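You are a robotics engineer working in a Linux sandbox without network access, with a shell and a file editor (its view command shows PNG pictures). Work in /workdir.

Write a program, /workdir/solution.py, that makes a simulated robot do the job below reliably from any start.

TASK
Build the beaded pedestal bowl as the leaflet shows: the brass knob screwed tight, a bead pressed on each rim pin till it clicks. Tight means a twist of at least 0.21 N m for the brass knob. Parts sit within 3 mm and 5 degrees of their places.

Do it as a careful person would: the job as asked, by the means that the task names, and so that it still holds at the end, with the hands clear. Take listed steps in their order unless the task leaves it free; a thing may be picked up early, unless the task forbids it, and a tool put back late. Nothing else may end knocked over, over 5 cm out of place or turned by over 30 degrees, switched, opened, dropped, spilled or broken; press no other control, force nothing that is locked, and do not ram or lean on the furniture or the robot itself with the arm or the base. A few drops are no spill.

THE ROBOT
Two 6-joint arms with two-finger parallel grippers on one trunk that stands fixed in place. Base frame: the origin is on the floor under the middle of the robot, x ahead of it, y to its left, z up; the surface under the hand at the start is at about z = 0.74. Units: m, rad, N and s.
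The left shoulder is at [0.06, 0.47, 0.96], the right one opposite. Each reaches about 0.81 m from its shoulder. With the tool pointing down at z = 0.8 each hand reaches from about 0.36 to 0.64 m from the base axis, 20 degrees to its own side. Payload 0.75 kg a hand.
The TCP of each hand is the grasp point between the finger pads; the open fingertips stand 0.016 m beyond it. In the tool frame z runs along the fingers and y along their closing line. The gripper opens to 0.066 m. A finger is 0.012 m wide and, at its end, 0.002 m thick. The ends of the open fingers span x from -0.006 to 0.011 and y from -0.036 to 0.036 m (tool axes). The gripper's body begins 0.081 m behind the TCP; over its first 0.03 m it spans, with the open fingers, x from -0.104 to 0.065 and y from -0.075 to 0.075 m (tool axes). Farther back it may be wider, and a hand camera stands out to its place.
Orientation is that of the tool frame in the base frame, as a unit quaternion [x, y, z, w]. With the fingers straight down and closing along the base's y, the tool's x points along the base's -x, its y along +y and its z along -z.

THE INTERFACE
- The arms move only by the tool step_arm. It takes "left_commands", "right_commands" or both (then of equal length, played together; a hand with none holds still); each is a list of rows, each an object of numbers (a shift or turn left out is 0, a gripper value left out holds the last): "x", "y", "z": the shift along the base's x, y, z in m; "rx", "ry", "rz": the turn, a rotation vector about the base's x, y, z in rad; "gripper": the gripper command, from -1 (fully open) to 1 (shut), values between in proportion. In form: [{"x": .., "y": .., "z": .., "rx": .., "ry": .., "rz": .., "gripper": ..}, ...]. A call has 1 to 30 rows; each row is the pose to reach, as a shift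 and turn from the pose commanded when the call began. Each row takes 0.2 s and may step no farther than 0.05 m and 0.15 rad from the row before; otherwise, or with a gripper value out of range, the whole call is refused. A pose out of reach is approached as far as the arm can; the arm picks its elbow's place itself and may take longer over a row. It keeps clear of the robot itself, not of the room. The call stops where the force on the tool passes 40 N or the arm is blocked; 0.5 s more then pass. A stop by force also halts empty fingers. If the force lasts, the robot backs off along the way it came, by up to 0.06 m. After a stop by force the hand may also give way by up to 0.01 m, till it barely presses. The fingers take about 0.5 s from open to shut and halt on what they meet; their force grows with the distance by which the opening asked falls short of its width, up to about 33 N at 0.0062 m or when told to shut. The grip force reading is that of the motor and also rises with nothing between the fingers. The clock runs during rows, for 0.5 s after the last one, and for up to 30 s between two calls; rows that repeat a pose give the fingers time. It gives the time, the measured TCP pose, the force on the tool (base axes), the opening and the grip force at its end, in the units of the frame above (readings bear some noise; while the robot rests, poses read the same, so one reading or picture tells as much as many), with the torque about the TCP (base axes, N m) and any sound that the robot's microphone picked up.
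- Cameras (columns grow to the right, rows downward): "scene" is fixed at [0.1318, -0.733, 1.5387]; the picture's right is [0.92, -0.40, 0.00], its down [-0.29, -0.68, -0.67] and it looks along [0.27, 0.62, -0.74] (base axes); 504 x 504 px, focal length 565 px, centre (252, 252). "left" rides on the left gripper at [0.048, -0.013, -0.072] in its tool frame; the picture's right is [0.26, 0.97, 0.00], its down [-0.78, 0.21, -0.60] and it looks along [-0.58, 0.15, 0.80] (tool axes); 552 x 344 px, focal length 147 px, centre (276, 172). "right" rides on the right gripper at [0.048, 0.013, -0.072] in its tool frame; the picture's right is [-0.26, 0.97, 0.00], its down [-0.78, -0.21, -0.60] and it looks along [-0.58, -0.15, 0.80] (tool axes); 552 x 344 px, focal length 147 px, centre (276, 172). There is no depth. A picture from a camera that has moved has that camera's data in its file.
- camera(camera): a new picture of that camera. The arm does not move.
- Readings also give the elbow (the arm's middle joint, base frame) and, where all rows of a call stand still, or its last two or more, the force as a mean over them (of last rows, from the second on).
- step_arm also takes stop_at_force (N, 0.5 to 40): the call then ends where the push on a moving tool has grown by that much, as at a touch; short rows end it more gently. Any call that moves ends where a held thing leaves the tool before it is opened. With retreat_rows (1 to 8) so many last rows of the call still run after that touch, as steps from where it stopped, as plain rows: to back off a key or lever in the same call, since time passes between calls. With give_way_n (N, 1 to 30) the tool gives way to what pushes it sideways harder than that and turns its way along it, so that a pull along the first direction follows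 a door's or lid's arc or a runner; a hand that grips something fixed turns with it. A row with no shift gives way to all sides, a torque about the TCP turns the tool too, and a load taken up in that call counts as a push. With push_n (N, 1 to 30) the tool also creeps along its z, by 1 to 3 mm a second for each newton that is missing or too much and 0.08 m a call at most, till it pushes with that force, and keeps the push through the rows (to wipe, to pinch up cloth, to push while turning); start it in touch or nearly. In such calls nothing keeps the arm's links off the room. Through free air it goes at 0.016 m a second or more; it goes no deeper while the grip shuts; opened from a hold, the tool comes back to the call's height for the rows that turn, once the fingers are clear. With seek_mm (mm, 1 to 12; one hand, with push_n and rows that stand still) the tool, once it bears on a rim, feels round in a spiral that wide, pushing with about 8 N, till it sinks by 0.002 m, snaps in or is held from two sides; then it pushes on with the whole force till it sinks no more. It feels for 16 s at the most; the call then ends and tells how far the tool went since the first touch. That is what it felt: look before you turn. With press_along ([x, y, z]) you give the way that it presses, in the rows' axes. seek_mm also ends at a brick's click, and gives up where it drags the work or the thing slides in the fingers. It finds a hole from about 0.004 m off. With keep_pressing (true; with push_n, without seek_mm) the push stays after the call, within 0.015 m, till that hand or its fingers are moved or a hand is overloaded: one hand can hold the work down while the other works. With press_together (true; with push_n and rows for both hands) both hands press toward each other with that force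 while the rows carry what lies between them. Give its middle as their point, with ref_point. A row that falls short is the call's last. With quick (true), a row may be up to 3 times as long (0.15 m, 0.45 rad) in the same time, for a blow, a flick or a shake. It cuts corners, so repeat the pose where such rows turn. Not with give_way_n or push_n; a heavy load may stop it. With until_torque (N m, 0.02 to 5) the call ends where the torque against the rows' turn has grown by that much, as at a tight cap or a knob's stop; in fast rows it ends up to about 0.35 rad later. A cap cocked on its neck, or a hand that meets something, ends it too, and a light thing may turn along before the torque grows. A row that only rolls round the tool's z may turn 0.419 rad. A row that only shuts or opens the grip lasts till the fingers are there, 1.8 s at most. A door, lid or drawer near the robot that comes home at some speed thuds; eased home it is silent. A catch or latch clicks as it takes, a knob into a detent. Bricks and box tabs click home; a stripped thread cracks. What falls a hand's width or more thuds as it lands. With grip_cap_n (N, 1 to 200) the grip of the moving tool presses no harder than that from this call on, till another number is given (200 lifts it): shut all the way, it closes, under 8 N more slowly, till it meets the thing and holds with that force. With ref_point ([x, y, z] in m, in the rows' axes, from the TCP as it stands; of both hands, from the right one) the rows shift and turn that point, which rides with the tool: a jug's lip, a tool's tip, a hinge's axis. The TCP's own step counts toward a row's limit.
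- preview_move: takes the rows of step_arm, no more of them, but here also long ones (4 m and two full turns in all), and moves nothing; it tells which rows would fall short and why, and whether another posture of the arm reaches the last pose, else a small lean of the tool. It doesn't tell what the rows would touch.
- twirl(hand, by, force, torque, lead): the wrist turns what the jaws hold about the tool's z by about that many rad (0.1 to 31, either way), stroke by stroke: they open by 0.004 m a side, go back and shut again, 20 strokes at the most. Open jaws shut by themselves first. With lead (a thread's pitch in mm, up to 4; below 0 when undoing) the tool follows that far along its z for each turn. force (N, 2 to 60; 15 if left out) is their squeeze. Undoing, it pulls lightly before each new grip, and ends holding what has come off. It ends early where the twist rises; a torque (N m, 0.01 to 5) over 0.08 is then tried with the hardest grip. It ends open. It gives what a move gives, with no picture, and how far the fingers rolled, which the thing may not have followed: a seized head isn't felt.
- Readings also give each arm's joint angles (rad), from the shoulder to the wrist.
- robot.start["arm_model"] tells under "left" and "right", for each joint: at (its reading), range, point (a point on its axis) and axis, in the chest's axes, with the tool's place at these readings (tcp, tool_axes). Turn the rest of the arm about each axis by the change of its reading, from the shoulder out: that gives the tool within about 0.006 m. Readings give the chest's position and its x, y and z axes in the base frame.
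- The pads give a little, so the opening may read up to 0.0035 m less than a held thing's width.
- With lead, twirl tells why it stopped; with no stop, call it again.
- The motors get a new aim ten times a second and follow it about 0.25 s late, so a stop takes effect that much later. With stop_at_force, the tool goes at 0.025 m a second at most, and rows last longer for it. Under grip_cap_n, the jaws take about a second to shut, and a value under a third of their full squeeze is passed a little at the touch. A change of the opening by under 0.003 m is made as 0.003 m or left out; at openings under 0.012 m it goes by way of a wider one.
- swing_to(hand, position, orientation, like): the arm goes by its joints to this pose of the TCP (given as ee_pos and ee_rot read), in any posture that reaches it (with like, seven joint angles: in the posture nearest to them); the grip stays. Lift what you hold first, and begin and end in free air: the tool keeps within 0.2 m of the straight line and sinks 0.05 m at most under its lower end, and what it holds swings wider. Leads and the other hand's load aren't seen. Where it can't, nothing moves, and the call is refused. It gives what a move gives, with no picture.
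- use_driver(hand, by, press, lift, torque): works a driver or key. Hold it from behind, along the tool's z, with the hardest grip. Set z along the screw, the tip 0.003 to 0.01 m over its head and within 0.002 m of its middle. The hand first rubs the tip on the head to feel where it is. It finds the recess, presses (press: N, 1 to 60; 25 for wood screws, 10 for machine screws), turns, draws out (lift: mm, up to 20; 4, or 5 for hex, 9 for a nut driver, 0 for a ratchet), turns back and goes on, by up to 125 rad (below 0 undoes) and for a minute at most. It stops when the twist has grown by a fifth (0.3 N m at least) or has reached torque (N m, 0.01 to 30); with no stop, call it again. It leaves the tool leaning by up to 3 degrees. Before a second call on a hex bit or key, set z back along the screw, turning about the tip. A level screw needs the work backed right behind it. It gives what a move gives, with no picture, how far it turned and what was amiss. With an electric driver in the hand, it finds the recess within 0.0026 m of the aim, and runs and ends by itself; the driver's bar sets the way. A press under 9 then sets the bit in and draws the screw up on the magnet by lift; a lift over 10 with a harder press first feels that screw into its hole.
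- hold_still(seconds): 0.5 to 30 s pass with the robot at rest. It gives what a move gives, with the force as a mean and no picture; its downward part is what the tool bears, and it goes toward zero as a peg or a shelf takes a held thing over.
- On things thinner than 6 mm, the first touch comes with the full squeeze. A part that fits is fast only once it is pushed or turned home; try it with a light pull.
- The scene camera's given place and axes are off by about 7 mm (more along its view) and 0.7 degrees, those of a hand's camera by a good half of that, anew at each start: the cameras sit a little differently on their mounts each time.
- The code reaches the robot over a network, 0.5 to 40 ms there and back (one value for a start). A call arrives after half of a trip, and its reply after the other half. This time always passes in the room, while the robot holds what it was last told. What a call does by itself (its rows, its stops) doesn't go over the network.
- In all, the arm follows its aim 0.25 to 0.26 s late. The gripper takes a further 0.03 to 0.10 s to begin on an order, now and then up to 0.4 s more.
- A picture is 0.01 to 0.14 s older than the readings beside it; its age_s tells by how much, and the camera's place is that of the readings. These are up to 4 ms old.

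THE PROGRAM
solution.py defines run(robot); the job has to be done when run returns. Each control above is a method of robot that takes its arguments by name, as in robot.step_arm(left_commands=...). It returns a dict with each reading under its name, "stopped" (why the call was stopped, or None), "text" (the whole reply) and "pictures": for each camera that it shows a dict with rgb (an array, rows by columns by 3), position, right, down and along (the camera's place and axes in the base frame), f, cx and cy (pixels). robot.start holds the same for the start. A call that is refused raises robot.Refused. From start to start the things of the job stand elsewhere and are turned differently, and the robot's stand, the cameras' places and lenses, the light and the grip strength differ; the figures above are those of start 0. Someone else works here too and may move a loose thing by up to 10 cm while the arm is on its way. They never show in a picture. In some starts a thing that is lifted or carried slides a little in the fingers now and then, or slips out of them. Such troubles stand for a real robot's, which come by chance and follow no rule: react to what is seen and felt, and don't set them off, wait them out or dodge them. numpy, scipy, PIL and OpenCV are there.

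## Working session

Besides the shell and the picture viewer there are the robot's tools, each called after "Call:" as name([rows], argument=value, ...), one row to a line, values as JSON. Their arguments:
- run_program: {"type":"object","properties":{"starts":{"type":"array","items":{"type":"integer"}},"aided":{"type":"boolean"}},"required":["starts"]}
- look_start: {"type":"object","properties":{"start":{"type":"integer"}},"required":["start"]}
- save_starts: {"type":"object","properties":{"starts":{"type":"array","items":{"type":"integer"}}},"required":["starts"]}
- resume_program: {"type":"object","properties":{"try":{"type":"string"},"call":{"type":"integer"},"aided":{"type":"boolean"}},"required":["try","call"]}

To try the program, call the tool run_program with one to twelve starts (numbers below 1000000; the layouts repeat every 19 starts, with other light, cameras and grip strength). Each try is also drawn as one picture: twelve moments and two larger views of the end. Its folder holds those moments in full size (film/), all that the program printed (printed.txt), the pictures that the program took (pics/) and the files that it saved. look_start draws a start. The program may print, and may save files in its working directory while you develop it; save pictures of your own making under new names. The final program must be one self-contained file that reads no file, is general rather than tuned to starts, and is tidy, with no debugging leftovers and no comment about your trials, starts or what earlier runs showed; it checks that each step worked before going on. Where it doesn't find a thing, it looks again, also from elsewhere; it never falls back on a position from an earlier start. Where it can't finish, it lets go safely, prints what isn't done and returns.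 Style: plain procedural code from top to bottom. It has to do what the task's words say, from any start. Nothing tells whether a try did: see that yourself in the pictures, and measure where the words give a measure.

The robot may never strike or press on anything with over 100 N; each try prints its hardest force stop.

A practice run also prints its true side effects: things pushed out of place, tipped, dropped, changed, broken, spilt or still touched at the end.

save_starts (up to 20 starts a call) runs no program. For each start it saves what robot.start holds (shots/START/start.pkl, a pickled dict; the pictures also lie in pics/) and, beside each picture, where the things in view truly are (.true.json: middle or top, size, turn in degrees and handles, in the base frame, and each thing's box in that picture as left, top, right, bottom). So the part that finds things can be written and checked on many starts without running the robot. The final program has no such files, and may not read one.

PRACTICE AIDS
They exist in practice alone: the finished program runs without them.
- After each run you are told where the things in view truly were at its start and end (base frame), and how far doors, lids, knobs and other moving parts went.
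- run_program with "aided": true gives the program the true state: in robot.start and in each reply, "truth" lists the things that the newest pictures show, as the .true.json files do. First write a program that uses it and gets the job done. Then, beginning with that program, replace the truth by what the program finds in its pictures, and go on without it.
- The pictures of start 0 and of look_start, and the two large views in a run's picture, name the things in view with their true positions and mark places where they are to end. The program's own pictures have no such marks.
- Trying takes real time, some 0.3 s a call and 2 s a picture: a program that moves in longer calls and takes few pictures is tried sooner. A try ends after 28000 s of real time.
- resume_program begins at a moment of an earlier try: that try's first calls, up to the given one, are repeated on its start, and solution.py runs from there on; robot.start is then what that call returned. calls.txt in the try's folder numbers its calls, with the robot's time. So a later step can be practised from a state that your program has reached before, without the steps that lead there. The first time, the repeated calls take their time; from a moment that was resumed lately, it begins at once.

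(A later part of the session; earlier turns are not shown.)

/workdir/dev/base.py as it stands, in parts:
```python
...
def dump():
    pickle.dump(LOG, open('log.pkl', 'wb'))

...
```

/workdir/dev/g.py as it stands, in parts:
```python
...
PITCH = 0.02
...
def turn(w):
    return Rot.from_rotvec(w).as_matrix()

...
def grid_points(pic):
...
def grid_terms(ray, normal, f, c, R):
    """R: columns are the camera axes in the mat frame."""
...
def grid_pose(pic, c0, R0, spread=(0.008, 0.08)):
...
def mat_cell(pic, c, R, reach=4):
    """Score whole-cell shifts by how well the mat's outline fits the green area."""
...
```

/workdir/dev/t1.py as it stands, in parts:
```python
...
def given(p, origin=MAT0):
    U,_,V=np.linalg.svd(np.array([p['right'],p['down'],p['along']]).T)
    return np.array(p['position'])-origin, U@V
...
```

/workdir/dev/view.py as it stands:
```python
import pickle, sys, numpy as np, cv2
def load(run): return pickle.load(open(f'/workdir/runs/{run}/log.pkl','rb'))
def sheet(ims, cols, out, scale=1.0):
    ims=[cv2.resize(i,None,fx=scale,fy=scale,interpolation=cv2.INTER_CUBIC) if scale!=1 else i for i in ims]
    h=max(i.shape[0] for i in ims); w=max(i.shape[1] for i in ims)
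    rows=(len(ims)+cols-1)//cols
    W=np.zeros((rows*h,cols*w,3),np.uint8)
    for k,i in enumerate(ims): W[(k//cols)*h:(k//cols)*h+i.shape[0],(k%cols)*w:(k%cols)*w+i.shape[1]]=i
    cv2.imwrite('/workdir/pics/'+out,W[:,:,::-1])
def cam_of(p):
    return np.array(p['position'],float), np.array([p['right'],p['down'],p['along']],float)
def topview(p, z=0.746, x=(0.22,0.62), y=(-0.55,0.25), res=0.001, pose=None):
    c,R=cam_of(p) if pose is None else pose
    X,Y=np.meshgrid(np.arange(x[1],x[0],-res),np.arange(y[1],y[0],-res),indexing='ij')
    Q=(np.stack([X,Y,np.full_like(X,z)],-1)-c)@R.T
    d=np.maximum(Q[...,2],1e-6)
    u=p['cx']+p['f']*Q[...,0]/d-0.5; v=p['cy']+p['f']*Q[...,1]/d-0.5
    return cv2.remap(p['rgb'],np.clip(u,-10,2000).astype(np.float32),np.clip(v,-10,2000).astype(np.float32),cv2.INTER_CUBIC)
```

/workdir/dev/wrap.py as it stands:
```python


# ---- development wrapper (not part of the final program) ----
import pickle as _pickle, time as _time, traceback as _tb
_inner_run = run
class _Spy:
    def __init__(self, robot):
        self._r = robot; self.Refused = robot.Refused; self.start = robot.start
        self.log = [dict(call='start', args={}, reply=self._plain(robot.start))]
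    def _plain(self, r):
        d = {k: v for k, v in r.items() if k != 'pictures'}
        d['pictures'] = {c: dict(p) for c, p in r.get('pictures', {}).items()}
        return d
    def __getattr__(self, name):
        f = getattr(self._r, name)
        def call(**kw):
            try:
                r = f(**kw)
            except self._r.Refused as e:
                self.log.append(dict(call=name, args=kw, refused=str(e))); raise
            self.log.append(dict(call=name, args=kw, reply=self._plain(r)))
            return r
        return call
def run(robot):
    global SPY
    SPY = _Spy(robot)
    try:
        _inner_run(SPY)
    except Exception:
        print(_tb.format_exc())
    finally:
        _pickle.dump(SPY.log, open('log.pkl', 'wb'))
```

View /workdir/pics/a.png

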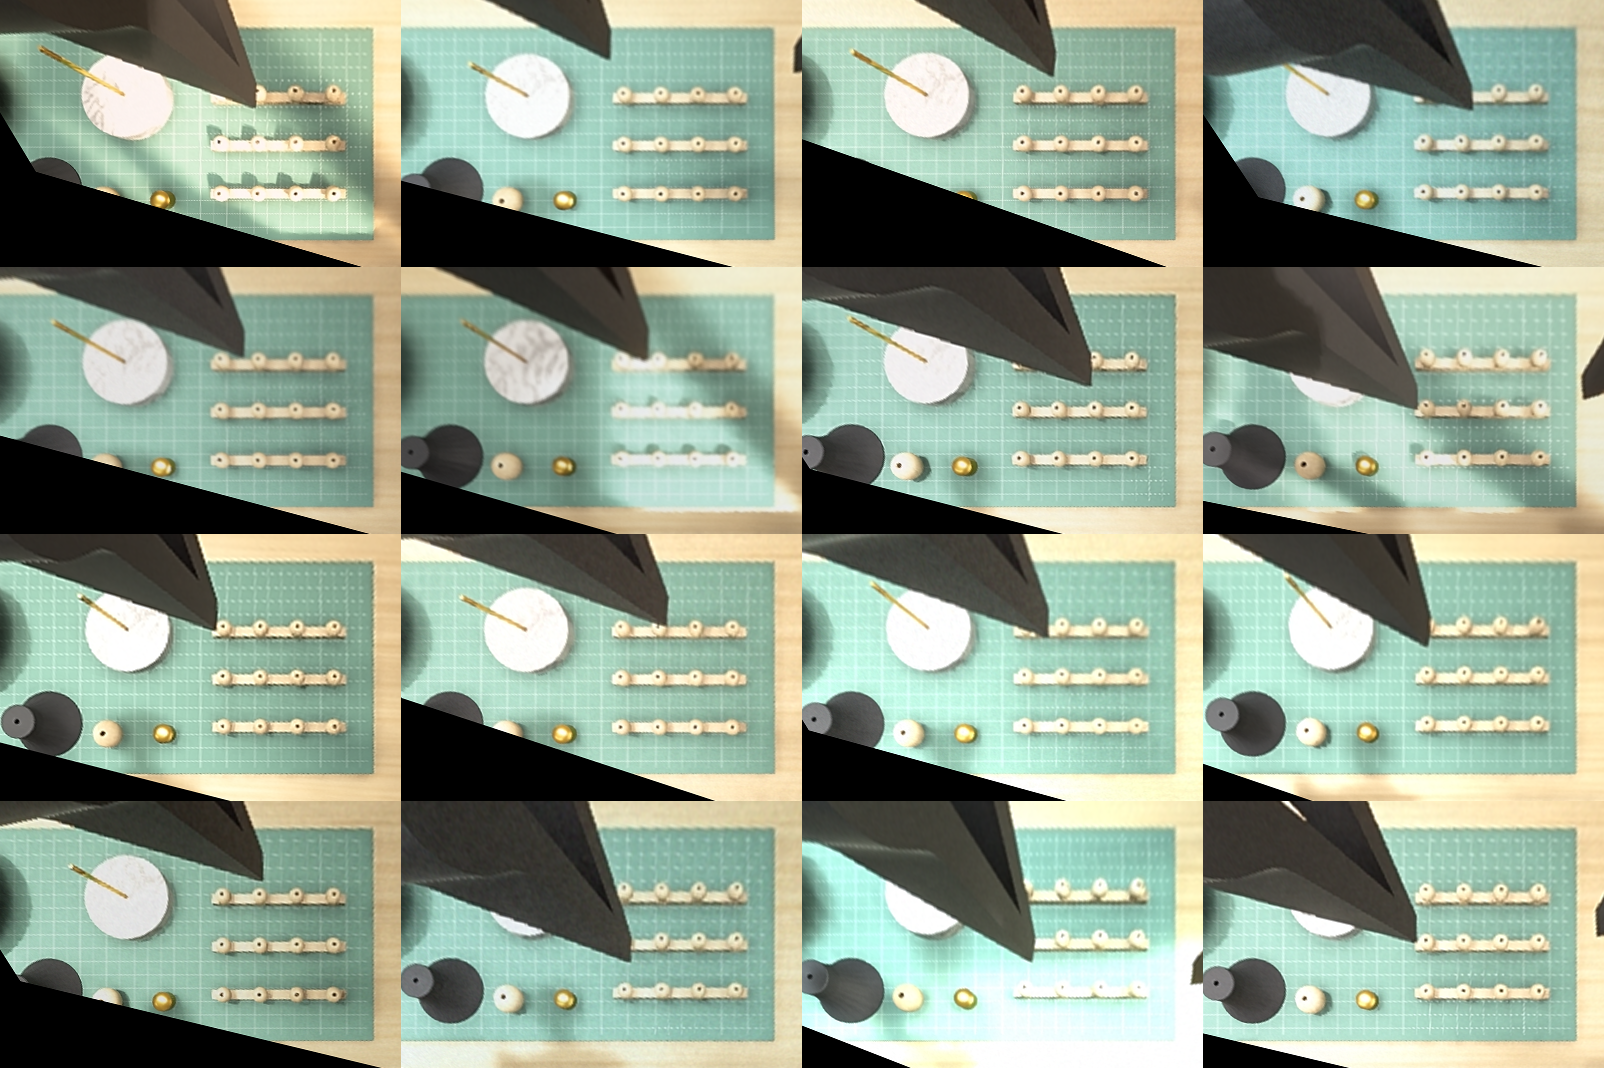

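```bash
cd /workdir
cat > dev/e2.py <<'EOF'
MAT0=np.array([0.403,-0.147,0.746])
def tool(yaw=0.0, pitch=0.0, roll=0.0):
    return (Rot.from_euler('z', yaw, degrees=True) * Rot.from_euler('y', -pitch, degrees=True) * Rot.from_euler('x', roll, degrees=True) * Rot.from_quat([0, 1, 0, 0])).as_matrix()
class S: pass
def pose(hand='right'):
    return np.array(S.r[hand + '_ee_pos']), Rot.from_quat(S.r[hand + '_ee_rot']).as_matrix()
def shift(robot, dp, dr=np.zeros(3), hand='right', n=None, grip=None, hold=0):
    dp=np.array(dp,float)
    n = n or int(max(1, np.ceil(np.linalg.norm(dp) / 0.03), np.ceil(np.linalg.norm(dr) / 0.12)))
    rows=[dict(zip(('x','y','z','rx','ry','rz'),map(float,np.r_[dp,dr]*min(i,n)/n))) for i in range(1,n+1+hold)]
    if grip is not None:
        for r in rows: r['gripper']=grip
    S.r = robot.step_arm(**{hand + '_commands': rows})
    if S.r['stopped']: print(S.r['stopped'])
def go(robot, p, R, hand='right', times=2):
    for i in range(times):
        p0,R0=pose(hand)
        shift(robot,np.array(p)+MAT0-p0,Rot.from_matrix(R@R0.T).as_rotvec(),hand)
def run(robot):
    S.r=robot.start
    go(robot,[-0.05,0.5,0.27],tool(0),'left',1)
    cam=lambda: robot.camera(camera='right')
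    cam()
    go(robot,[0.0,-0.15,0.2],tool(20,-10))
    for g in (-1,-0.33,0.33,1,-1):
        shift(robot,[0,0,0],grip=g); cam()
    for p,R in [([-0.02,-0.24,0.12],tool(0)),([-0.02,-0.24,0.07],tool(0)),([-0.02,-0.24,0.07],tool(40)),([-0.02,-0.24,0.07],tool(-40)),([-0.02,-0.24,0.07],tool(90)),([-0.02,-0.24,0.07],tool(20,20)),
                ([-0.08,-0.14,0.07],tool(30,20)),([-0.12,-0.08,0.06],tool(60,15)),([-0.10,-0.05,0.06],tool(40,0)),([-0.10,0.02,0.07],tool(70,10)),([-0.10,0.03,0.07],tool(50,0)),([-0.085,0.125,0.10],tool(60,0)),
                ([-0.03,0.08,0.10],tool(70,20)),([0.0,0.16,0.12],tool(55,25)),([0.02,0.2,0.13],tool(55,30)),([0.0,0.16,0.2],tool(55,20)),([0.0,-0.03,0.2],tool(40,0)),([0.05,0,0.16],tool(40,0)),([0.05,0,0.16],tool(100,0)),([0.05,0,0.16],tool(-20,0)),([0.1,0.04,0.2],tool(40,20)),([0.0,-0.04,0.2],tool(40,20)),([0.05,0,0.2],tool(40,15))]:
        go(robot,p,R); cam()
    for d in ([1,0,0],[0,1,0],[0,0,1]):
        for sgn,n in ((1,8),(-1,12),(1,4)):
            for i in range(n):
                shift(robot,np.array(d)*0.0015*sgn); cam()
    go(robot,[-0.02,-0.24,0.2],tool(20,0)); cam()
    robot.camera(camera='scene')
EOF
cat dev/g.py dev/e2.py dev/wrap.py > solution.py
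```

```text
(no output)
```

Call:
run_program(starts=[2,6])

```text
start 2: the program ran to its end; ended at 131 s after 231 calls; force stops 0; side effects: none; picture: runs/003_start2/film.png
truly, at the start (base frame, m): marble plinth middle [0.453, -0.147, 0.801], turned -90.0 degrees; flared foot middle [0.318, -0.022, 0.772], turned -90.0 degrees; wooden collar middle [0.303, -0.117, 0.759], turned -90.0 degrees; fluted dish middle [0.453, 0.108, 0.781], turned -90.0 degrees; brass knob middle [0.303, -0.197, 0.756], turned -90.0 degrees; rim bead middle [0.313, -0.287, 0.766], turned -90.0 degrees; rim bead middle [0.313, -0.339, 0.766], turned -90.0 degrees; rim bead middle [0.313, -0.391, 0.766], turned -90.0 degrees; rim bead middle [0.313, -0.443, 0.766], turned -90.0 degrees; rim bead middle [0.383, -0.287, 0.766], turned -90.0 degrees; rim bead middle [0.383, -0.339, 0.766], turned -90.0 degrees; rim bead middle [0.383, -0.391, 0.766], turned -90.0 degrees; rim bead middle [0.383, -0.443, 0.766], turned -90.0 degrees; rim bead middle [0.453, -0.287, 0.766], turned -90.0 degrees; rim bead middle [0.453, -0.339, 0.766], turned -90.0 degrees; rim bead middle [0.453, -0.391, 0.766], turned -90.0 degrees
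truly, at the end (base frame, m): marble plinth middle [0.453, -0.147, 0.801], turned -90.0 degrees; flared foot middle [0.318, -0.022, 0.772], turned -90.0 degrees; wooden collar middle [0.303, -0.117, 0.759], turned -90.0 degrees; fluted dish middle [0.453, 0.108, 0.781], turned -90.0 degrees; brass knob middle [0.303, -0.197, 0.756], turned -90.0 degrees; rim bead middle [0.313, -0.287, 0.766], turned -90.0 degrees; rim bead middle [0.313, -0.339, 0.766], turned -90.0 degrees; rim bead middle [0.313, -0.391, 0.766], turned -90.0 degrees; rim bead middle [0.313, -0.443, 0.766], turned -90.0 degrees; rim bead middle [0.383, -0.287, 0.766], turned -90.0 degrees; rim bead middle [0.383, -0.339, 0.766], turned -90.0 degrees; rim bead middle [0.383, -0.391, 0.766], turned -90.0 degrees; rim bead middle [0.383, -0.443, 0.766], turned -90.0 degrees; rim bead middle [0.453, -0.287, 0.766], turned -90.0 degrees; rim bead middle [0.453, -0.339, 0.766], turned -90.0 degrees; rim bead middle [0.453, -0.391, 0.766], turned -90.0 degrees

start 6: the program ran to its end; ended at 125 s after 231 calls; force stops 0; side effects: none; picture: runs/003_start6/film.png
truly, at the start (base frame, m): marble plinth middle [0.453, -0.147, 0.801], turned -90.0 degrees; flared foot middle [0.318, -0.022, 0.772], turned -90.0 degrees; wooden collar middle [0.303, -0.117, 0.759], turned -90.0 degrees; fluted dish middle [0.453, 0.108, 0.781], turned -90.0 degrees; brass knob middle [0.303, -0.197, 0.756], turned -90.0 degrees; rim bead middle [0.313, -0.287, 0.766], turned -90.0 degrees; rim bead middle [0.313, -0.339, 0.766], turned -90.0 degrees; rim bead middle [0.313, -0.391, 0.766], turned -90.0 degrees; rim bead middle [0.313, -0.443, 0.766], turned -90.0 degrees; rim bead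 middle [0.383, -0.287, 0.766], turned -90.0 degrees; rim bead middle [0.383, -0.339, 0.766], turned -90.0 degrees; rim bead middle [0.383, -0.391, 0.766], turned -90.0 degrees; rim bead middle [0.383, -0.443, 0.766], turned -90.0 degrees; rim bead middle [0.453, -0.287, 0.766], turned -90.0 degrees; rim bead middle [0.453, -0.339, 0.766], turned -90.0 degrees; rim bead middle [0.453, -0.391, 0.766], turned -90.0 degrees
truly, at the end (base frame, m): marble plinth middle [0.453, -0.147, 0.801], turned -90.0 degrees; flared foot middle [0.318, -0.022, 0.772], turned -90.0 degrees; wooden collar middle [0.303, -0.117, 0.759], turned -90.0 degrees; fluted dish middle [0.453, 0.108, 0.781], turned -90.0 degrees; brass knob middle [0.303, -0.197, 0.756], turned -90.0 degrees; rim bead middle [0.313, -0.287, 0.766], turned -90.0 degrees; rim bead middle [0.313, -0.339, 0.766], turned -90.0 degrees; rim bead middle [0.313, -0.391, 0.766], turned -90.0 degrees; rim bead middle [0.313, -0.443, 0.766], turned -90.0 degrees; rim bead middle [0.383, -0.287, 0.766], turned -90.0 degrees; rim bead middle [0.383, -0.339, 0.766], turned -90.0 degrees; rim bead middle [0.383, -0.391, 0.766], turned -90.0 degrees; rim bead middle [0.383, -0.443, 0.766], turned -90.0 degrees; rim bead middle [0.453, -0.287, 0.766], turned -90.0 degrees; rim bead middle [0.453, -0.339, 0.766], turned -90.0 degrees; rim bead middle [0.453, -0.391, 0.766], turned -90.0 degrees
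```

```bash
cd /workdir/dev; cat > k.py <<'EOF'
import numpy as np
from scipy.spatial.transform import Rotation as Rot
from g import turn
JOINTS=[0,1,3,4,5,6]
def arm_of(start,hand):
    m=start['arm_model'][hand]; chest=np.array(start['chest position'])
    ax=np.array(m['axis'])[JOINTS]; U,_,V=np.linalg.svd(np.array(m['tool_axes']).T)
    return dict(at=np.array(m['at'])[JOINTS],point=np.array(m['point'])[JOINTS]+chest,axis=ax/np.linalg.norm(ax,axis=1)[:,None],tcp=np.array(m['tcp'])+chest,R=U@V)
def fk(arm,q):
    R,t=np.eye(3),np.zeros(3); P,A=[],[]
    for p,a,dq in zip(arm['point'],arm['axis'],q-arm['at']):
        P.append(R@p+t); A.append(R@a)
        Rj=turn(a*dq); t=R@(p-Rj@p)+t; R=R@Rj
    tcp=R@arm['tcp']+t; P,A=np.array(P),np.array(A)
    return tcp,R@arm['R'],np.r_[np.cross(A,tcp-P).T,A.T],P
def diff(p,R,p0,R0): return np.r_[p-p0,Rot.from_matrix(R@R0.T).as_rotvec()]
def ik(arm,p,R,q):
    for i in range(12):
        p0,R0,J,_=fk(arm,q); e=diff(p,R,p0,R0)
        q=q+np.clip(np.linalg.solve(J.T@J+1e-6*np.eye(6),J.T@e),-0.3,0.3)
    return q
EOF
cat > a2.py <<'EOF'
from view import *
from g import *
from k import *
from t1 import given
np.set_printoptions(linewidth=200,suppress=True,precision=2)
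MAT0=np.array([0.403,-0.147,0.746])
def process(run):
    L=load(run); st=L[0]['reply']; arm=arm_of(st,'right'); r=st
    pc,Rc=np.array(st['right_ee_pos']),Rot.from_quat(st['right_ee_rot']).as_matrix()
    out=[]; dc=np.zeros(3); dR=np.eye(3); steps=[]
    for e in L[1:]:
        if e['call']=='step_arm':
            r=e['reply']
            if 'right_commands' in e['args']:
                row=e['args']['right_commands'][-1]
                pc=pc+[row[k] for k in 'xyz']; Rc=turn([row[k] for k in ('rx','ry','rz')])@Rc
                q=np.array(r['right_joint angles'])[JOINTS]
                p,R=np.array(r['right_ee_pos']),Rot.from_quat(r['right_ee_rot']).as_matrix()
                steps.append(dict(q=q,qc=ik(arm,pc,Rc,q),p=p,R=R,pc=pc,F=np.r_[r['right_force'],r['right_wrist_torque']],fkerr=diff(p,R,*fk(arm,q)[:2]),J=fk(arm,q)[2]))
        if e['call']=='camera' and e['args']['camera']=='right':
            pic=e['reply']['pictures']['right']; c0,R0=given(pic,MAT0)
            f=grid_pose(pic,c0+dc,dR@R0)
            c,R=f[:2]; k,S=mat_cell(pic,c,R); a,b=np.unravel_index(S.argmax(),S.shape)
            if S[a,b]>S[4,4]+10 : c[:2]+=PITCH*k[[a,b]]
            else: c[:2]-=PITCH*np.round((c-c0-dc)[:2]/PITCH)
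            dc=c-c0; dR=R@R0.T
            out.append(dict(pic=pic,c=c,R=R,c0=c0,R0=R0,H=f[2],n=f[3].sum(),m=f[4].sum(),q=np.array(r['right_joint angles'])[JOINTS],p=np.array(r['right_ee_pos']),Rt=Rot.from_quat(r['right_ee_rot']).as_matrix(),width=r['right_gripper_width'],step=len(steps)-1))
    return arm,out,steps
if __name__=='__main__':
    for run in ('003_start2','003_start6'):
        arm,out,steps=process(run)
        pickle.dump((arm,out,steps),open(f'/workdir/dev/{run}.pkl','wb'))
    print(e for e in []); print([k for k in load(run)[2]['reply']])
    for o in out[:30]: print(o['n'],o['m'],(o['c']-o['c0'])*1000,np.degrees(Rot.from_matrix(o['R']@o['R0'].T).as_rotvec()),o['q'])
    print(np.abs([s['fkerr'] for s in steps]).max(0)*1000)
    for s in steps[-74:-48]: print(s['p']*1000,(s['qc']-s['q'])*1000,s['J'].T@s['F'])
EOF
python3 a2.py
```

```text
<generator object <genexpr> at 0x7efd9c51cac0>
['stopped', 'text', 'taken', 'pictures']
2155 2433 [ 6.21  1.23 -1.3 ] [1.13 0.7  0.38] [-0.06 -0.34  1.91 -0.    1.59 -0.06]
4018 4285 [ 3.98  2.   -2.93] [0.65 1.06 0.07] [0.46 0.26 1.62 0.02 1.43 0.1 ]
3990 4281 [ 3.51  2.12 -2.78] [0.69 0.95 0.07] [0.46 0.26 1.62 0.02 1.43 0.1 ]
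3957 4220 [ 3.1   2.05 -2.69] [0.68 0.87 0.07] [0.46 0.26 1.62 0.02 1.43 0.1 ]
4200 4482 [ 2.83  2.08 -2.69] [0.69 0.82 0.07] [0.46 0.26 1.62 0.02 1.43 0.1 ]
4025 4301 [ 3.83  2.29 -2.79] [0.65 1.02 0.07] [0.46 0.26 1.62 0.02 1.43 0.1 ]
3214 3429 [ 4.91  0.95 -2.03] [ 0.72  0.8  -0.19] [0.25 0.13 2.11 0.   0.9  0.25]
3475 3748 [ 5.25  0.81 -1.78] [ 0.58  0.77 -0.32] [0.25 0.25 2.16 0.   0.74 0.25]
3790 3916 [ 2.28  2.9  -2.19] [ 0.49  0.77 -0.35] [ 0.25  0.25  2.16 -0.    0.74 -0.45]
3649 3743 [ 5.   -2.51 -1.88] [ 0.65  0.66 -0.21] [ 0.25  0.25  2.15 -0.    0.75  0.95]
4148 4355 [-1.75  2.94 -2.8 ] [ 0.34  0.8  -0.34] [ 0.25  0.25  2.14 -0.    0.75 -1.32]
3919 4145 [ 4.67  1.8  -0.81] [ 0.24  0.66 -0.41] [ 0.23  0.12  2.41  0.14  0.27 -0.25]
3714 3983 [ 4.25  1.52 -1.3 ] [-0.16  0.55 -0.43] [ 0.63  0.09  2.47 -0.15  0.24  0.24]
2431 2701 [ 2.19  2.43 -1.62] [-0.21  0.7  -0.39] [ 0.79  0.17  2.37  0.19  0.36 -0.43]
3592 3854 [ 2.98  1.85 -2.92] [-0.1   0.8  -0.26] [0.84 0.35 2.03 0.   0.77 0.15]
3381 3602 [ 1.45  2.62 -2.73] [-0.23  0.74 -0.17] [ 0.93  0.39  1.93  0.08  0.66 -0.35]
4046 4358 [ 2.6   1.94 -3.12] [-0.19  0.9  -0.18] [ 0.97  0.48  1.75 -0.01  0.92  0.1 ]
2609 2921 [ 2.57  2.34 -3.67] [-0.26  1.13  0.03] [ 1.04  0.7   1.24  0.01  1.21 -0.  ]
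1935 2193 [ 1.88  2.41 -1.91] [-0.05  0.74 -0.1 ] [ 0.87  0.49  1.66  0.2   0.67 -0.49]
3656 3811 [ 3.27  2.19 -2.05] [-0.25  0.71  0.09] [ 0.95  0.65  1.31  0.01  0.74 -0.01]
2379 2443 [ 4.09  2.33 -1.62] [-0.29  0.81  0.17] [0.96 0.77 1.09 0.   0.77 0.  ]
2627 2726 [ 2.61  2.3  -3.12] [-0.04  0.78  0.39] [ 0.95  0.64  1.03  0.    1.12 -0.01]
4349 4528 [ 3.54  3.59 -2.5 ] [0.1  1.19 0.17] [0.7  0.34 1.47 0.   1.32 0.01]
4784 5016 [ 3.15  2.61 -2.8 ] [0.19 1.13 0.2 ] [ 0.69  0.6   1.2  -0.    1.34 -0.01]
2610 2702 [-0.83  2.   -3.9 ] [0.13 1.08 0.19] [ 0.68  0.6   1.2   0.    1.34 -1.06]
4840 5053 [ 5.32 -1.2  -2.49] [0.35 1.02 0.28] [0.69 0.61 1.19 0.   1.35 1.04]
1828 1898 [ 4.88  3.3  -1.25] [-0.    1.24  0.14] [ 0.68  0.56  1.18  0.01  1.05 -0.03]
3950 4162 [ 3.51  3.41 -1.34] [0.   0.84 0.02] [ 0.69  0.12  1.83  0.    0.84 -0.  ]
3720 3909 [ 3.83  2.65 -2.11] [0.13 0.95 0.15] [ 0.69  0.39  1.44  0.    1.06 -0.01]
3678 3896 [ 3.75  2.78 -2.33] [0.12 0.99 0.16] [ 0.69  0.39  1.43  0.    1.06 -0.01]
[0.63 0.84 1.08 4.21 3.77 2.95]
[ 454.7 -145.1  946.4] [ -2.48   2.1  -17.52  -1.62   6.27  -0.58] [0.44 0.67 2.59 0.16 1.55 0.01]
[ 456.4 -145.1  946.6] [ -2.53   1.05 -15.77  -1.01   5.58  -2.85] [-0.3   0.48  2.26 -0.05  1.4   0.03]
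[ 457.8 -145.3  945.8] [ -2.57   0.01 -18.07   0.6    5.92  -3.1 ] [-0.08  1.39  3.25  0.01  1.75  0.01]
[ 459.5 -145.3  945.9] [ -1.6   -0.   -17.41   1.2    6.29  -1.34] [0.04 0.76 2.61 0.   1.56 0.01]
[ 461.3 -145.8  946.6] [ -1.62   1.   -14.8    1.8    3.67  -2.56] [0.29 0.99 2.79 0.07 1.6  0.  ]
[ 461.4 -145.6  945.9] [ -3.63   3.02 -20.22   2.39   6.09  -2.77] [-0.06  0.51  2.37 -0.11  1.5  -0.04]
[ 463.4 -145.5  946.6] [ -1.63   4.06 -21.69   1.98   6.53  -0.97] [-0.45  0.63  2.66 -0.2   1.64 -0.  ]
[ 465.6 -145.7  946.3] [ -2.62   2.12 -17.21   2.56   5.99  -2.15] [ 0.58  0.71  2.64  0.12  1.62 -0.03]
[ 465.8 -145.8  946.4] [ -0.63  -1.94 -10.69   1.98   3.53   0.03] [-0.55  0.24  1.03 -0.25  0.64 -0.  ]
[ 465.8 -145.8  946.4] [ 1.37 -5.98 -4.22  1.39  1.09  2.23] [ 0.47 -0.52 -0.25  0.15  0.02  0.01]
[ 465.5 -145.4  946.3] [  3.38 -10.     2.2    0.8   -1.33   3.44] [-0.65 -1.04 -1.54 -0.23 -0.68 -0.  ]
[ 463.4 -145.7  943.4] [  4.4  -14.    -2.41   0.2   -0.71   3.66] [ 0.06 -0.44 -2.18 -0.03 -1.36 -0.04]
[ 461.7 -146.   941.3] [  4.43 -17.99  -1.07  -0.4   -1.08   3.9 ] [ 0.08 -0.4  -2.49  0.02 -1.59 -0.02]
[ 460.9 -145.6  940.9] [  4.47 -21.95   2.23  -1.01  -1.42   4.15] [ 0.23 -0.06 -2.05  0.11 -1.41 -0.  ]
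[ 459.  -145.9  938.5] [  4.52 -25.9    1.48  -1.62  -2.73   5.42] [ 0.37 -0.4  -3.04  0.13 -2.02  0.  ]
[ 457.4 -145.8  938.4] [  3.58 -23.83   0.7   -2.24  -1.02   3.7 ] [-0.14 -0.08 -2.68  0.03 -1.88  0.03]
[ 456.3 -145.3  938. ] [  3.65 -26.74   2.88  -2.86  -1.29   3.  ] [ 0.1  -0.2  -2.57  0.09 -1.72  0.03]
[ 454.5 -145.3  937.6] [  3.73 -26.63   1.02  -2.48  -0.54   3.31] [-0.18 -0.09 -2.45  0.03 -1.67  0.05]
[ 452.7 -145.4  937.5] [  2.82 -25.51   0.11  -3.11   1.24   1.64] [-0.31 -0.21 -2.88 -0.07 -1.93 -0.  ]
[ 450.7 -145.5  938.7] [  2.92 -24.37   0.17  -1.75  -0.96   2.98] [-0.21  0.03 -2.49  0.   -1.76  0.03]
[ 450.7 -145.5  938.7] [  0.82 -20.51  -6.89  -1.11   1.24   0.64] [ 0.22  0.89 -0.49  0.12 -0.7   0.02]
[ 450.7 -145.5  938.9] [ -1.27 -16.63 -12.98  -0.48   3.46  -1.69] [-0.01  0.83  0.34  0.09 -0.12  0.06]
[ 452.1 -145.7  939.6] [ -1.35 -12.74 -16.12   0.14   5.71  -3.  ] [0.17 1.32 1.76 0.07 0.7  0.02]
[ 453.7 -146.3  941.2] [ -0.42  -8.83 -17.3    0.76   3.98  -1.3 ] [ 0.73  1.43  2.28  0.23  1.02 -0.02]
[ 454.9 -145.3  943.8] [  2.09  -5.6  -15.41   0.01   3.85   1.49] [ 0.17  0.86  2.49  0.07  1.38 -0.  ]
[ 455.  -145.2  944. ] [  4.59  -2.35 -20.55  -0.74   5.75   4.26] [-0.01  0.83  2.14  0.02  1.16  0.02]
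```

```bash
cd /workdir/dev; cat > a3.py <<'EOF'
from a2 import *
for run in ('003_start2','003_start6'):
    arm,out,steps=pickle.load(open(f'{run}.pkl','rb'))
    q=np.array([s['q'] for s in steps]); qc=np.array([s['qc'] for s in steps]); dq=np.diff(q,axis=0); e=(qc-q)[1:]
    pts=[fk(arm,x) for x in q[1:]]
    for j in range(6):
        m=abs(dq[:,j])>0.0025
        lev=np.array([[np.cross(P[3][k]-P[3][j] if k<6 else P[0]-P[3][j],[0,0,-1])@P[2][3:,j] for k in (2,4,6)] for P in pts])
        A=np.c_[np.sign(dq[:,j]),np.ones(len(dq)),lev]
        w=np.linalg.solve(A[m].T@A[m]+np.diag([0,0,1e-3,1e-3,1e-3]),A[m].T@e[m,j]); r=(e[:,j]-A@w)
        big=abs(dq[:,j])>0.03
        print(j,m.sum(),w*1000,'rms small %.1f big %.1f'%(r[m&~big].std()*1000,r[big].std()*1000),'big-dir bias %.1f'%(1000*(r*np.sign(dq[:,j]))[big].mean()))
    # kinematic error
    for mode in range(4):
        A=[];b=[];Hs=[]
        for o in out:
            p,R,J,P=fk(arm,o['q']); c=o['c0']+MAT0
            Jc=J.copy(); Jc[:3]+=np.cross(J[3:].T,c-p).T
            base=np.zeros((6,6)); base[:3,:3]=np.eye(3); base[3:,3:]=np.eye(3); base[:3,3:]=np.cross(np.eye(3),o['c0']).T
            mount=np.zeros((6,6)); mount[:3,:3]=R; mount[3:,3:]=R
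            s=steps[o['step']] if o['step']>=0 else None
            lev=np.array([np.cross(p-P[j],[0,0,-1])@J[3:,j] for j in range(6)])
            sl=(s['qc']-s['q']) if s else np.zeros(6)
            cols=[base,mount]+([Jc] if mode>0 else [])+([Jc*lev] if mode>1 else [])+([Jc*sl*10] if mode>2 else [])
            A.append(np.hstack(cols)); b.append(diff(o['c'],o['R'],o['c0'],o['R0']))
        A=np.array(A)[1:];b=np.array(b)[1:]; W=np.array([1,1,1,.2,.2,.2])
        wt=np.r_[np.ones(28),np.ones(len(A)-28)*0.4][:,None]
        A2=(A*W[None,:,None]*wt[...,None]).reshape(-1,A.shape[2]); b2=(b*W*wt).ravel()
        pr=np.r_[[.02,.02,.003,.002,.002,.05],[.004]*3,[.01]*3,[.05]*18][:A.shape[2]]
        w=np.linalg.solve(A2.T@A2+np.diag((0.0005/pr)**2),A2.T@b2); r=b-A@w
        print(mode,'rms',r[:28].std(0)*1000,r[28:].std(0)*1000,'\n    ',w*1000)
EOF
python3 a3.py
```

```text
0 49 [2.87 4.2  0.   0.   0.  ] rms small 3.9 big 4.3 big-dir bias 0.2
1 54 [ 12.26  26.99  36.48 -58.8  -30.67] rms small 4.0 big 4.2 big-dir bias 1.5
2 85 [  9.02  -7.96   0.    67.06 -54.58] rms small 4.3 big 6.0 big-dir bias 4.0
3 43 [  0.54  -7.85   2.78   0.31 376.16] rms small 10.6 big 11.5 big-dir bias -4.4
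4 73 [  4.81 -13.53 -47.39   0.    71.46] rms small 5.7 big 5.4 big-dir bias 1.8
5 61 [   1.18    7.8  -451.5    -0.01    1.85] rms small 6.7 big 12.5 big-dir bias -0.9
0 rms [ 1.96 14.44  1.46 12.32 14.85  8.8 ] [0.25 0.29 0.27 0.58 0.68 0.48] 
     [ -2.8    5.04  14.23  13.62  -7.26  12.32   0.38   8.61  13.75 -18.81 -33.97 111.1 ]
1 rms [ 1.29 14.11  1.    3.35  4.17  1.45] [0.24 0.3  0.32 0.71 0.91 0.28] 
     [  0.77  -0.89  16.73   2.55  -4.81   8.16   1.73   2.9   13.15  -1.69  -3.46  -0.19   4.68 -14.81  36.36  33.   -62.84  95.39]
2 rms [ 1.32 14.09  0.71  4.14  4.5   1.23] [0.24 0.3  0.3  0.73 1.38 0.28] 
     [  1.63  -0.18  10.09   4.76  -3.04   9.69   1.11   3.09  10.83  -0.18  -0.51  -0.33   6.03 -51.01  54.24  30.95 -55.47  99.07   0.    52.91 -55.11 -44.3   -9.09   0.12]
3 rms [ 1.55 13.89  0.61  5.05  4.69  3.29] [0.77 0.83 0.29 1.46 1.91 1.95] 
     [  2.9    0.5   10.85   6.55  -3.23   9.85   3.73   2.6   10.82   2.33   7.3    0.69   5.07 -51.18  54.63  30.06 -60.78  99.06   0.    56.36 -63.93 -32.04  10.45   0.03  66.92  -1.7   -0.38 -25.6
 -45.84   3.09]
0 47 [1.83 1.2  0.   0.   0.  ] rms small 3.4 big 2.4 big-dir bias -0.5
1 54 [ 12.71  21.15  21.86 -67.53  -5.57] rms small 4.0 big 3.6 big-dir bias 1.4
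2 82 [  9.54 -15.57   0.    52.84 -30.75] rms small 4.6 big 5.9 big-dir bias 3.8
3 39 [  0.56  -0.23   0.27   0.39 204.07] rms small 8.8 big 7.5 big-dir bias -4.4
4 69 [  4.21  -0.54 -11.16   0.    40.03] rms small 4.8 big 6.7 big-dir bias 2.2
5 59 [   1.18    1.42 -156.99    0.07    0.2 ] rms small 5.3 big 8.5 big-dir bias -3.3
0 rms [0.58 0.65 0.59 4.67 3.79 4.52] [0.13 0.12 0.14 0.77 0.37 0.21] 
     [  1.19  -1.43  -0.7   -1.14   4.86  -2.86  -3.11   1.87   2.36 -10.24   6.65  -2.  ]
1 rms [0.35 0.31 0.24 1.11 1.69 0.81] [0.13 0.1  0.14 0.25 0.39 0.19] 
     [  2.76  -0.54   2.01  -1.29  -3.61   1.02  -4.     1.78   2.99  -1.85   1.39  -1.04  -5.71   3.71   2.99  17.62   5.44 -11.  ]
2 rms [0.35 0.31 0.24 1.09 1.69 0.82] [0.13 0.1  0.14 0.25 0.41 0.19] 
     [  2.79  -0.53   1.43  -1.24  -3.52   1.11  -4.02   1.79   2.72  -1.79   1.58  -1.04  -5.66   1.56   4.39  17.56   6.12 -10.83   0.     3.43  -5.77   2.9   -1.64  -0.03]
3 rms [0.34 0.32 0.23 1.1  1.65 0.74] [0.13 0.1  0.13 0.24 0.42 0.22] 
     [  2.77  -0.52   1.31  -1.25  -3.47   1.07  -4.07   1.79   2.67  -1.82   1.83  -1.03  -5.63   1.45   4.19  17.51   6.14 -10.9    0.     2.83  -4.99   2.65  -2.95  -0.03  -3.44  -0.78  -2.09  -1.09
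  -4.88   1.79]
```

```bash
cd /workdir
cd dev; cat > a4.py <<'EOF'
from a2 import *
from scipy.optimize import least_squares
def fine_q(arm,o):
    q=o['q'].copy(); W=np.array([1e4]*3+[1.2e3]*3)
    for i in range(2):
        p,R,J,_=fk(arm,q)
        A=np.r_[J*W[:,None],np.eye(6)*3e3]; b=np.r_[diff(o['p'],o['Rt'],p,R)*W,(o['q']-q)*3e3]
        q=q+np.linalg.lstsq(A,b,rcond=None)[0]
    return q
def model(arm,th,q,mc,mR):
    p,R,_,_=fk(arm,q+th[6:12]); B=turn(th[3:6])
    p=B@(p-MAT0)+th[:3]; R=B@R
    return p+R@(mc+th[12:15]),R@turn(th[15:18])@mR,p,R
def calib(arm,out,idx):
    mc=np.mean([o['Rt'].T@(o['c0']+MAT0-o['p']) for o in out],0); U,_,V=np.linalg.svd(np.mean([o['Rt'].T@o['R0'] for o in out],0)); mR=U@V
    pr=np.r_[.03,.03,.002,.001,.001,.06,[.06]*6,[.004]*3,[.01]*3]
    W=1/np.array([.0004]*3+[.002]*3)
    def res(th):
        return np.r_[np.concatenate([diff(o['c'],o['R'],*model(arm,th,o['qf'],mc,mR)[:2])*W for o in [out[i] for i in idx]]),th/pr]
    th=np.zeros(18)
    for it in range(3):
        s=least_squares(res,th,loss='soft_l1' if it<2 else 'linear'); th=s.x
        for o in out:
            c=model(arm,th,o['qf'],mc,mR)[0]; o['c'][:2]-=PITCH*np.round((o['c']-c)[:2]/PITCH)
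    return th,mc,mR,np.sqrt(np.diag(np.linalg.inv(s.jac.T@s.jac)))
if __name__=='__main__':
  for run in ('003_start2','003_start6'):
    arm,out,steps=pickle.load(open(f'{run}.pkl','rb'))
    for o in out: o['qf']=fine_q(arm,o)
    th,mc,mR,sd=calib(arm,out,range(29))
    r=np.array([diff(o['c'],o['R'],*model(arm,th,o['qf'],mc,mR)[:2]) for o in out])
    print(run,'mc',mc*1000,'\nth',th*1000,'\nsd',sd*1000,'\nrms',r[:29].std(0)*1000,r[29:].std(0)*1000)
    # line offsets
    acc={}
    for o in out[:29]:
        ray,nrm=grid_points(o['pic']); hit,on_y,J,sg,us=grid_terms(ray,nrm,o['pic']['f'],o['c'],o['R'])
        val=np.where(on_y,hit[:,1],hit[:,0]); k=np.round(val/PITCH).astype(int); miss=val-k*PITCH
        for ax in (0,1):
            for kk in np.unique(k):
                m=us&(on_y==ax)&(k==kk)&(abs(miss)<0.0015)&(sg<0.0005)
                if m.sum()>15: acc.setdefault((ax,kk),[]).append(np.median(miss[m]))
    for ax in (0,1): print(ax,' '.join('%d:%.2f'%(k,1000*np.median(v)) for (a,k),v in sorted(acc.items()) if a==ax))
    pickle.dump((arm,out,steps,th,mc,mR),open(f'{run}c.pkl','wb'))
  sheet([out[i]['pic']['rgb'] for i in (1,3,4,12,13,15,17,18,19,20,21,23)],3,'a.png')
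EOF
python3 a4.py
```

```text
003_start2 mc [ 48.3   12.96 -72.26] 
th [ -5.85  -2.74   2.     2.18   0.24  -7.54  -2.34  -0.7    0.88  31.18 -45.45  71.71   2.49   2.68   1.86  -2.58  -4.62   1.39] 
sd [11.31 12.2   0.63  0.61  0.7  35.29 35.29  1.26  1.22  0.82  1.2   9.82  0.22  0.52  0.39  0.66  0.83  9.78] 
rms [0.69 0.33 0.32 1.3  3.41 1.  ] [0.22 0.17 0.16 0.61 0.79 0.5 ]
0 -7:0.01 -6:-0.04 -5:-0.02 -4:0.12 -3:0.03 -2:-0.05 -1:-0.03 0:0.06 1:0.02 2:-0.10 3:-0.05 4:-0.03 5:-0.09 6:-0.13 7:0.35
1 -17:0.34 -16:0.23 -15:0.13 -14:-0.25 -13:-0.35 -12:0.42 -11:-0.02 -10:-0.06 -9:-0.42 -8:0.65 -7:0.35 -6:0.13 -5:-0.26 -4:-0.51 -3:0.40 -2:0.17 -1:-0.13 0:-0.47 1:0.59 2:0.36 3:0.23 4:-0.19 5:-0.44 6:0.44 7:0.11 8:-0.22 9:-0.62 10:0.35 11:0.14 12:-0.16 13:0.84 14:0.41 15:0.25 16:-0.19 17:-0.33
003_start6 mc [ 48.32  12.96 -72.2 ] 
th [  2.35  -0.47   2.24  -0.48  -3.14   0.61  -5.44   5.34   2.05  16.38   2.7  -10.64  -3.81   1.67   2.75  -1.92   3.57  -1.11] 
sd [11.4  12.1   0.61  0.57  0.69 35.27 35.27  1.17  1.14  0.79  1.18  9.83  0.22  0.47  0.4   0.66  0.83  9.8 ] 
rms [0.44 0.35 0.3  1.17 1.77 0.78] [0.12 0.09 0.12 0.41 0.54 0.42]
0 -7:0.00 -6:-0.03 -5:-0.02 -4:0.09 -3:0.01 -2:-0.04 -1:-0.04 0:0.02 1:-0.01 2:-0.09 3:-0.03 4:-0.03 5:-0.10 6:-0.17 7:0.34
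1 -17:0.25 -16:0.18 -15:0.07 -14:-0.11 -13:-0.30 -12:0.37 -11:-0.02 -10:-0.10 -9:-0.41 -8:0.65 -7:0.30 -6:0.12 -5:-0.25 -4:-0.53 -3:0.42 -2:0.16 -1:-0.11 0:-0.41 1:0.63 2:0.40 3:0.24 4:-0.13 5:-0.53 6:0.46 7:0.11 8:-0.14 9:-0.53 10:0.34 11:0.21 12:-0.24 13:0.70 14:0.36 15:0.13 16:-0.07 17:-0.47
```

View /workdir/pics/a.png

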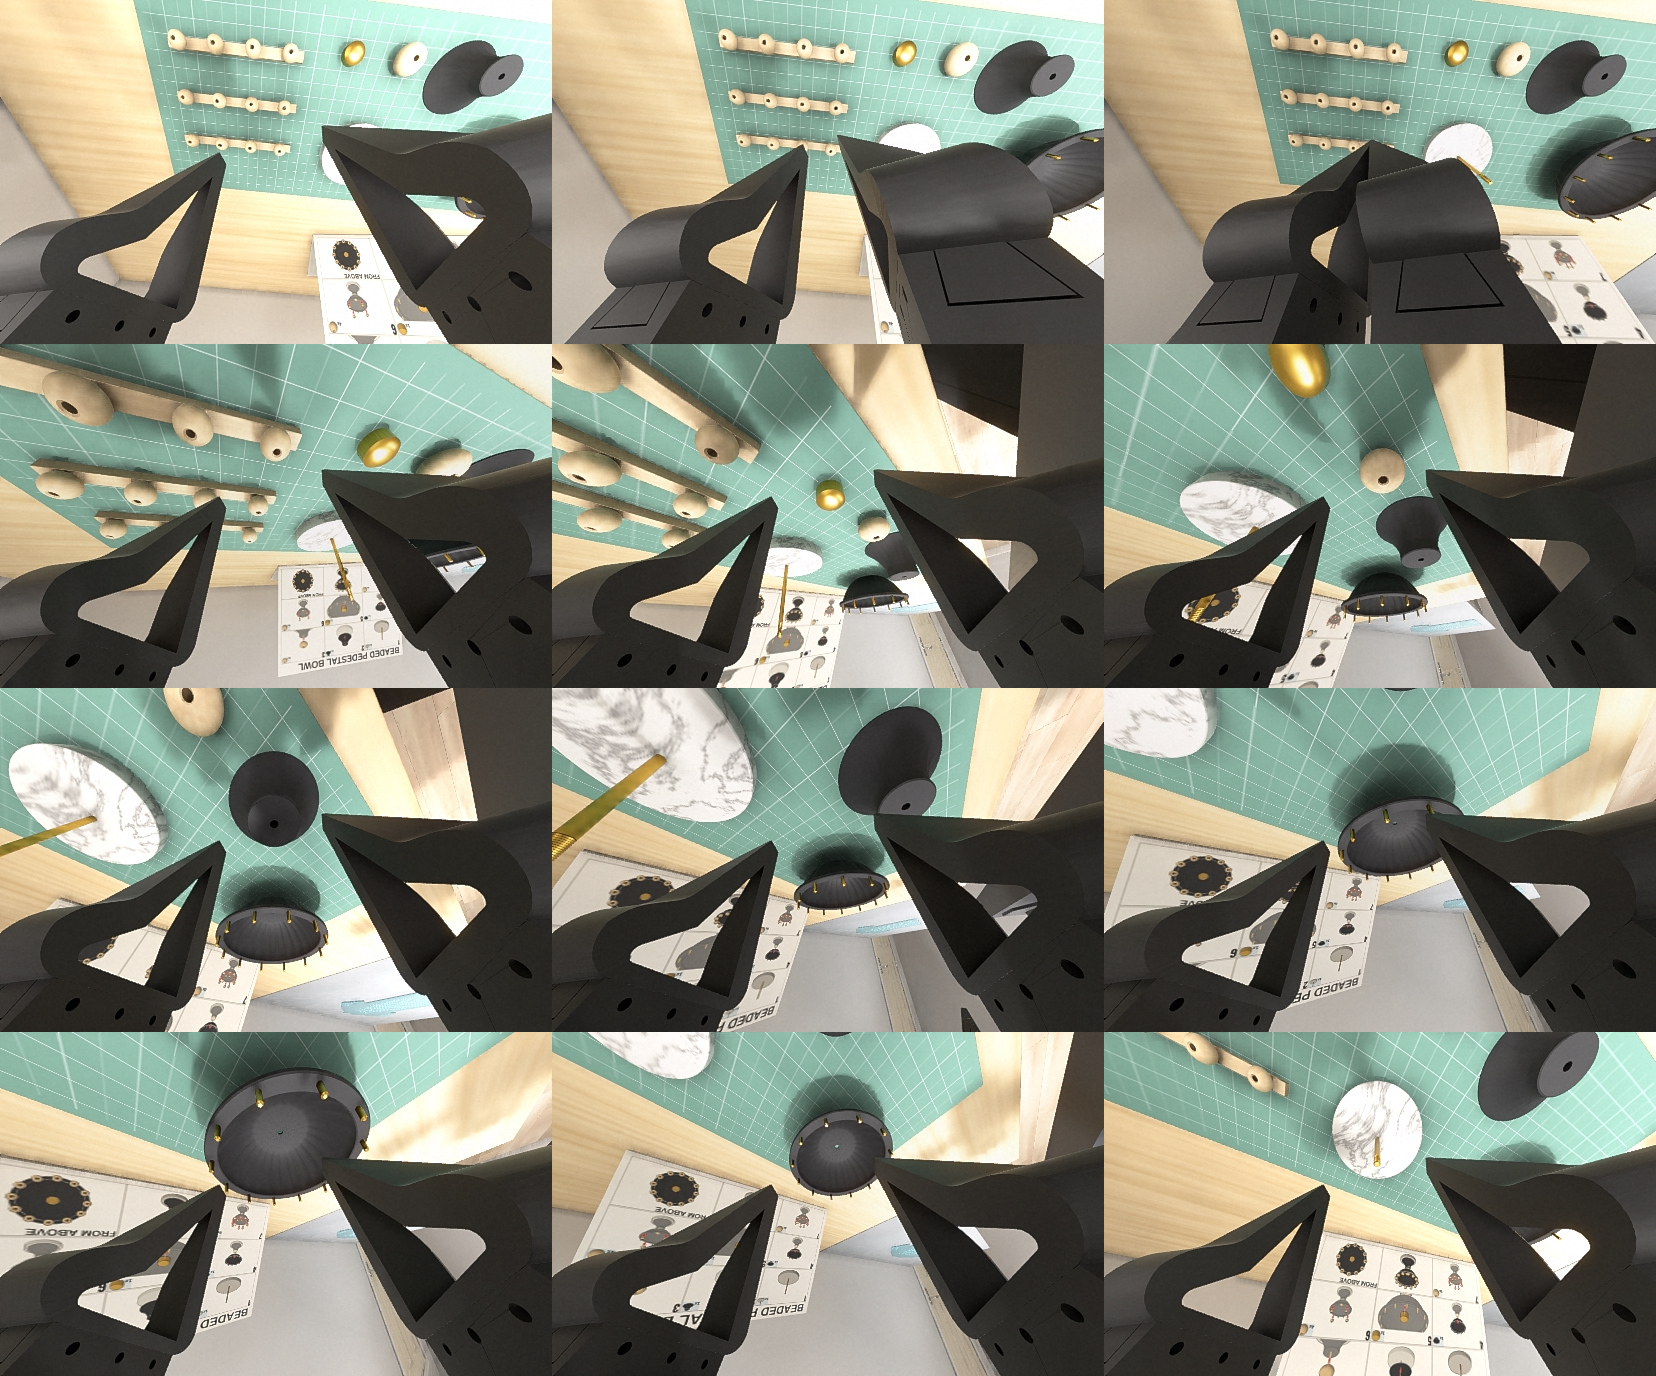

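```bash
cd /workdir/dev; cat > a5.py <<'EOF'
from a4 import *
def proj(pic,c,R,X):
    Q=(X-c)@R; d=np.maximum(Q[...,2],1e-6)
    return np.stack([pic['cx']+pic['f']*Q[...,0]/d,pic['cy']+pic['f']*Q[...,1]/d],-1)
def samp(im,uv,border=cv2.BORDER_CONSTANT):
    uv=np.clip(uv-0.5,-50,2000).astype(np.float32); return cv2.remap(im,uv[...,0],uv[...,1],cv2.INTER_LINEAR,borderMode=border)
def grid_over(im,res,x0,z1):
    im=im.copy()
    for k in range(-200,200,10):
        u=int(round((k/1000-x0)/res)); v=int(round((z1-k/1000)/res))
        if 0<=u<im.shape[1]: im[::4,u]=(255,0,0); cv2.putText(im,str(k),(u+1,10),0,0.35,(255,60,60))
        if 0<=v<im.shape[0]: im[v,::4]=(255,0,0); cv2.putText(im,str(k),(1,v-2),0,0.35,(255,60,60))
    return im
D=[pickle.load(open(f'{r}c.pkl','rb')) for r in ('003_start2','003_start6')]
if __name__=='__main__':
  ims=[]
  for name,xy,rm,zm,res in [('foot',(-.085,.125),.06,.06,.00015),('dish',(.05,.255),.1,.08,.00022),('collar',(-.1,.03),.03,.035,.0001),('knob',(-.1,-.05),.03,.03,.0001),('bead',(-.09,-.14),.02,.04,.0001),('plinth',(.05,0),.07,.12,.0003)]:
    rr,zz=np.meshgrid(np.arange(0,rm,res),np.arange(zm,-0.003,-res)); acc=[]
    for arm,out,steps,th,mc,mR in D:
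      for o in out[1:29]:
        im=o['pic']['rgb'].astype(np.float32); g=(im[...,1]-im[...,0])
        if name in('foot','dish'): g=np.clip((im[...,1]-60)/60,0,1)*(im[...,1]>0)*(im[...,0]<im[...,1]*1.2)*(im[...,2]<im[...,1]*1.02)
        else: g=np.clip((g+10)/40,0,1)*(im[...,1]>70)*(im[...,2]>0.7*im[...,1])
        g=g.astype(np.float32)
        if np.linalg.norm(o['c']-[*xy,0])>(0.22 if rm<0.05 else 0.3): continue
        acc.append(np.max([samp(g,proj(o['pic'],o['c'],o['R'],np.stack([xy[0]+rr*np.cos(a),xy[1]+rr*np.sin(a),zz],-1))) for a in np.arange(0,6.28,0.1)],0))
    a=np.sort(acc,0)[-4:].mean(0)
    ims.append(grid_over(np.repeat((a*255).astype(np.uint8)[...,None],3,2),res,0,zm))
  for arm,out,steps,th,mc,mR in D:
    for i,sg in ((1,-1),(3,-1),(1,1)):
        o=out[i]; res=0.00015; xx,zz=np.meshgrid(np.arange(-.03,.03,res),np.arange(.025,-.035,-res))
        ims.append(grid_over(np.clip(samp(o['pic']['rgb'],proj(o['pic'],mc+th[12:15],turn(th[15:18])@mR,np.stack([xx,np.full_like(xx,sg*o['width']/2),zz],-1)))*1.5,0,255).astype(np.uint8),res,-.03,.025))
  sheet(ims,3,'a.png')
EOF
python3 a5.py
```

```text
(no output)
```

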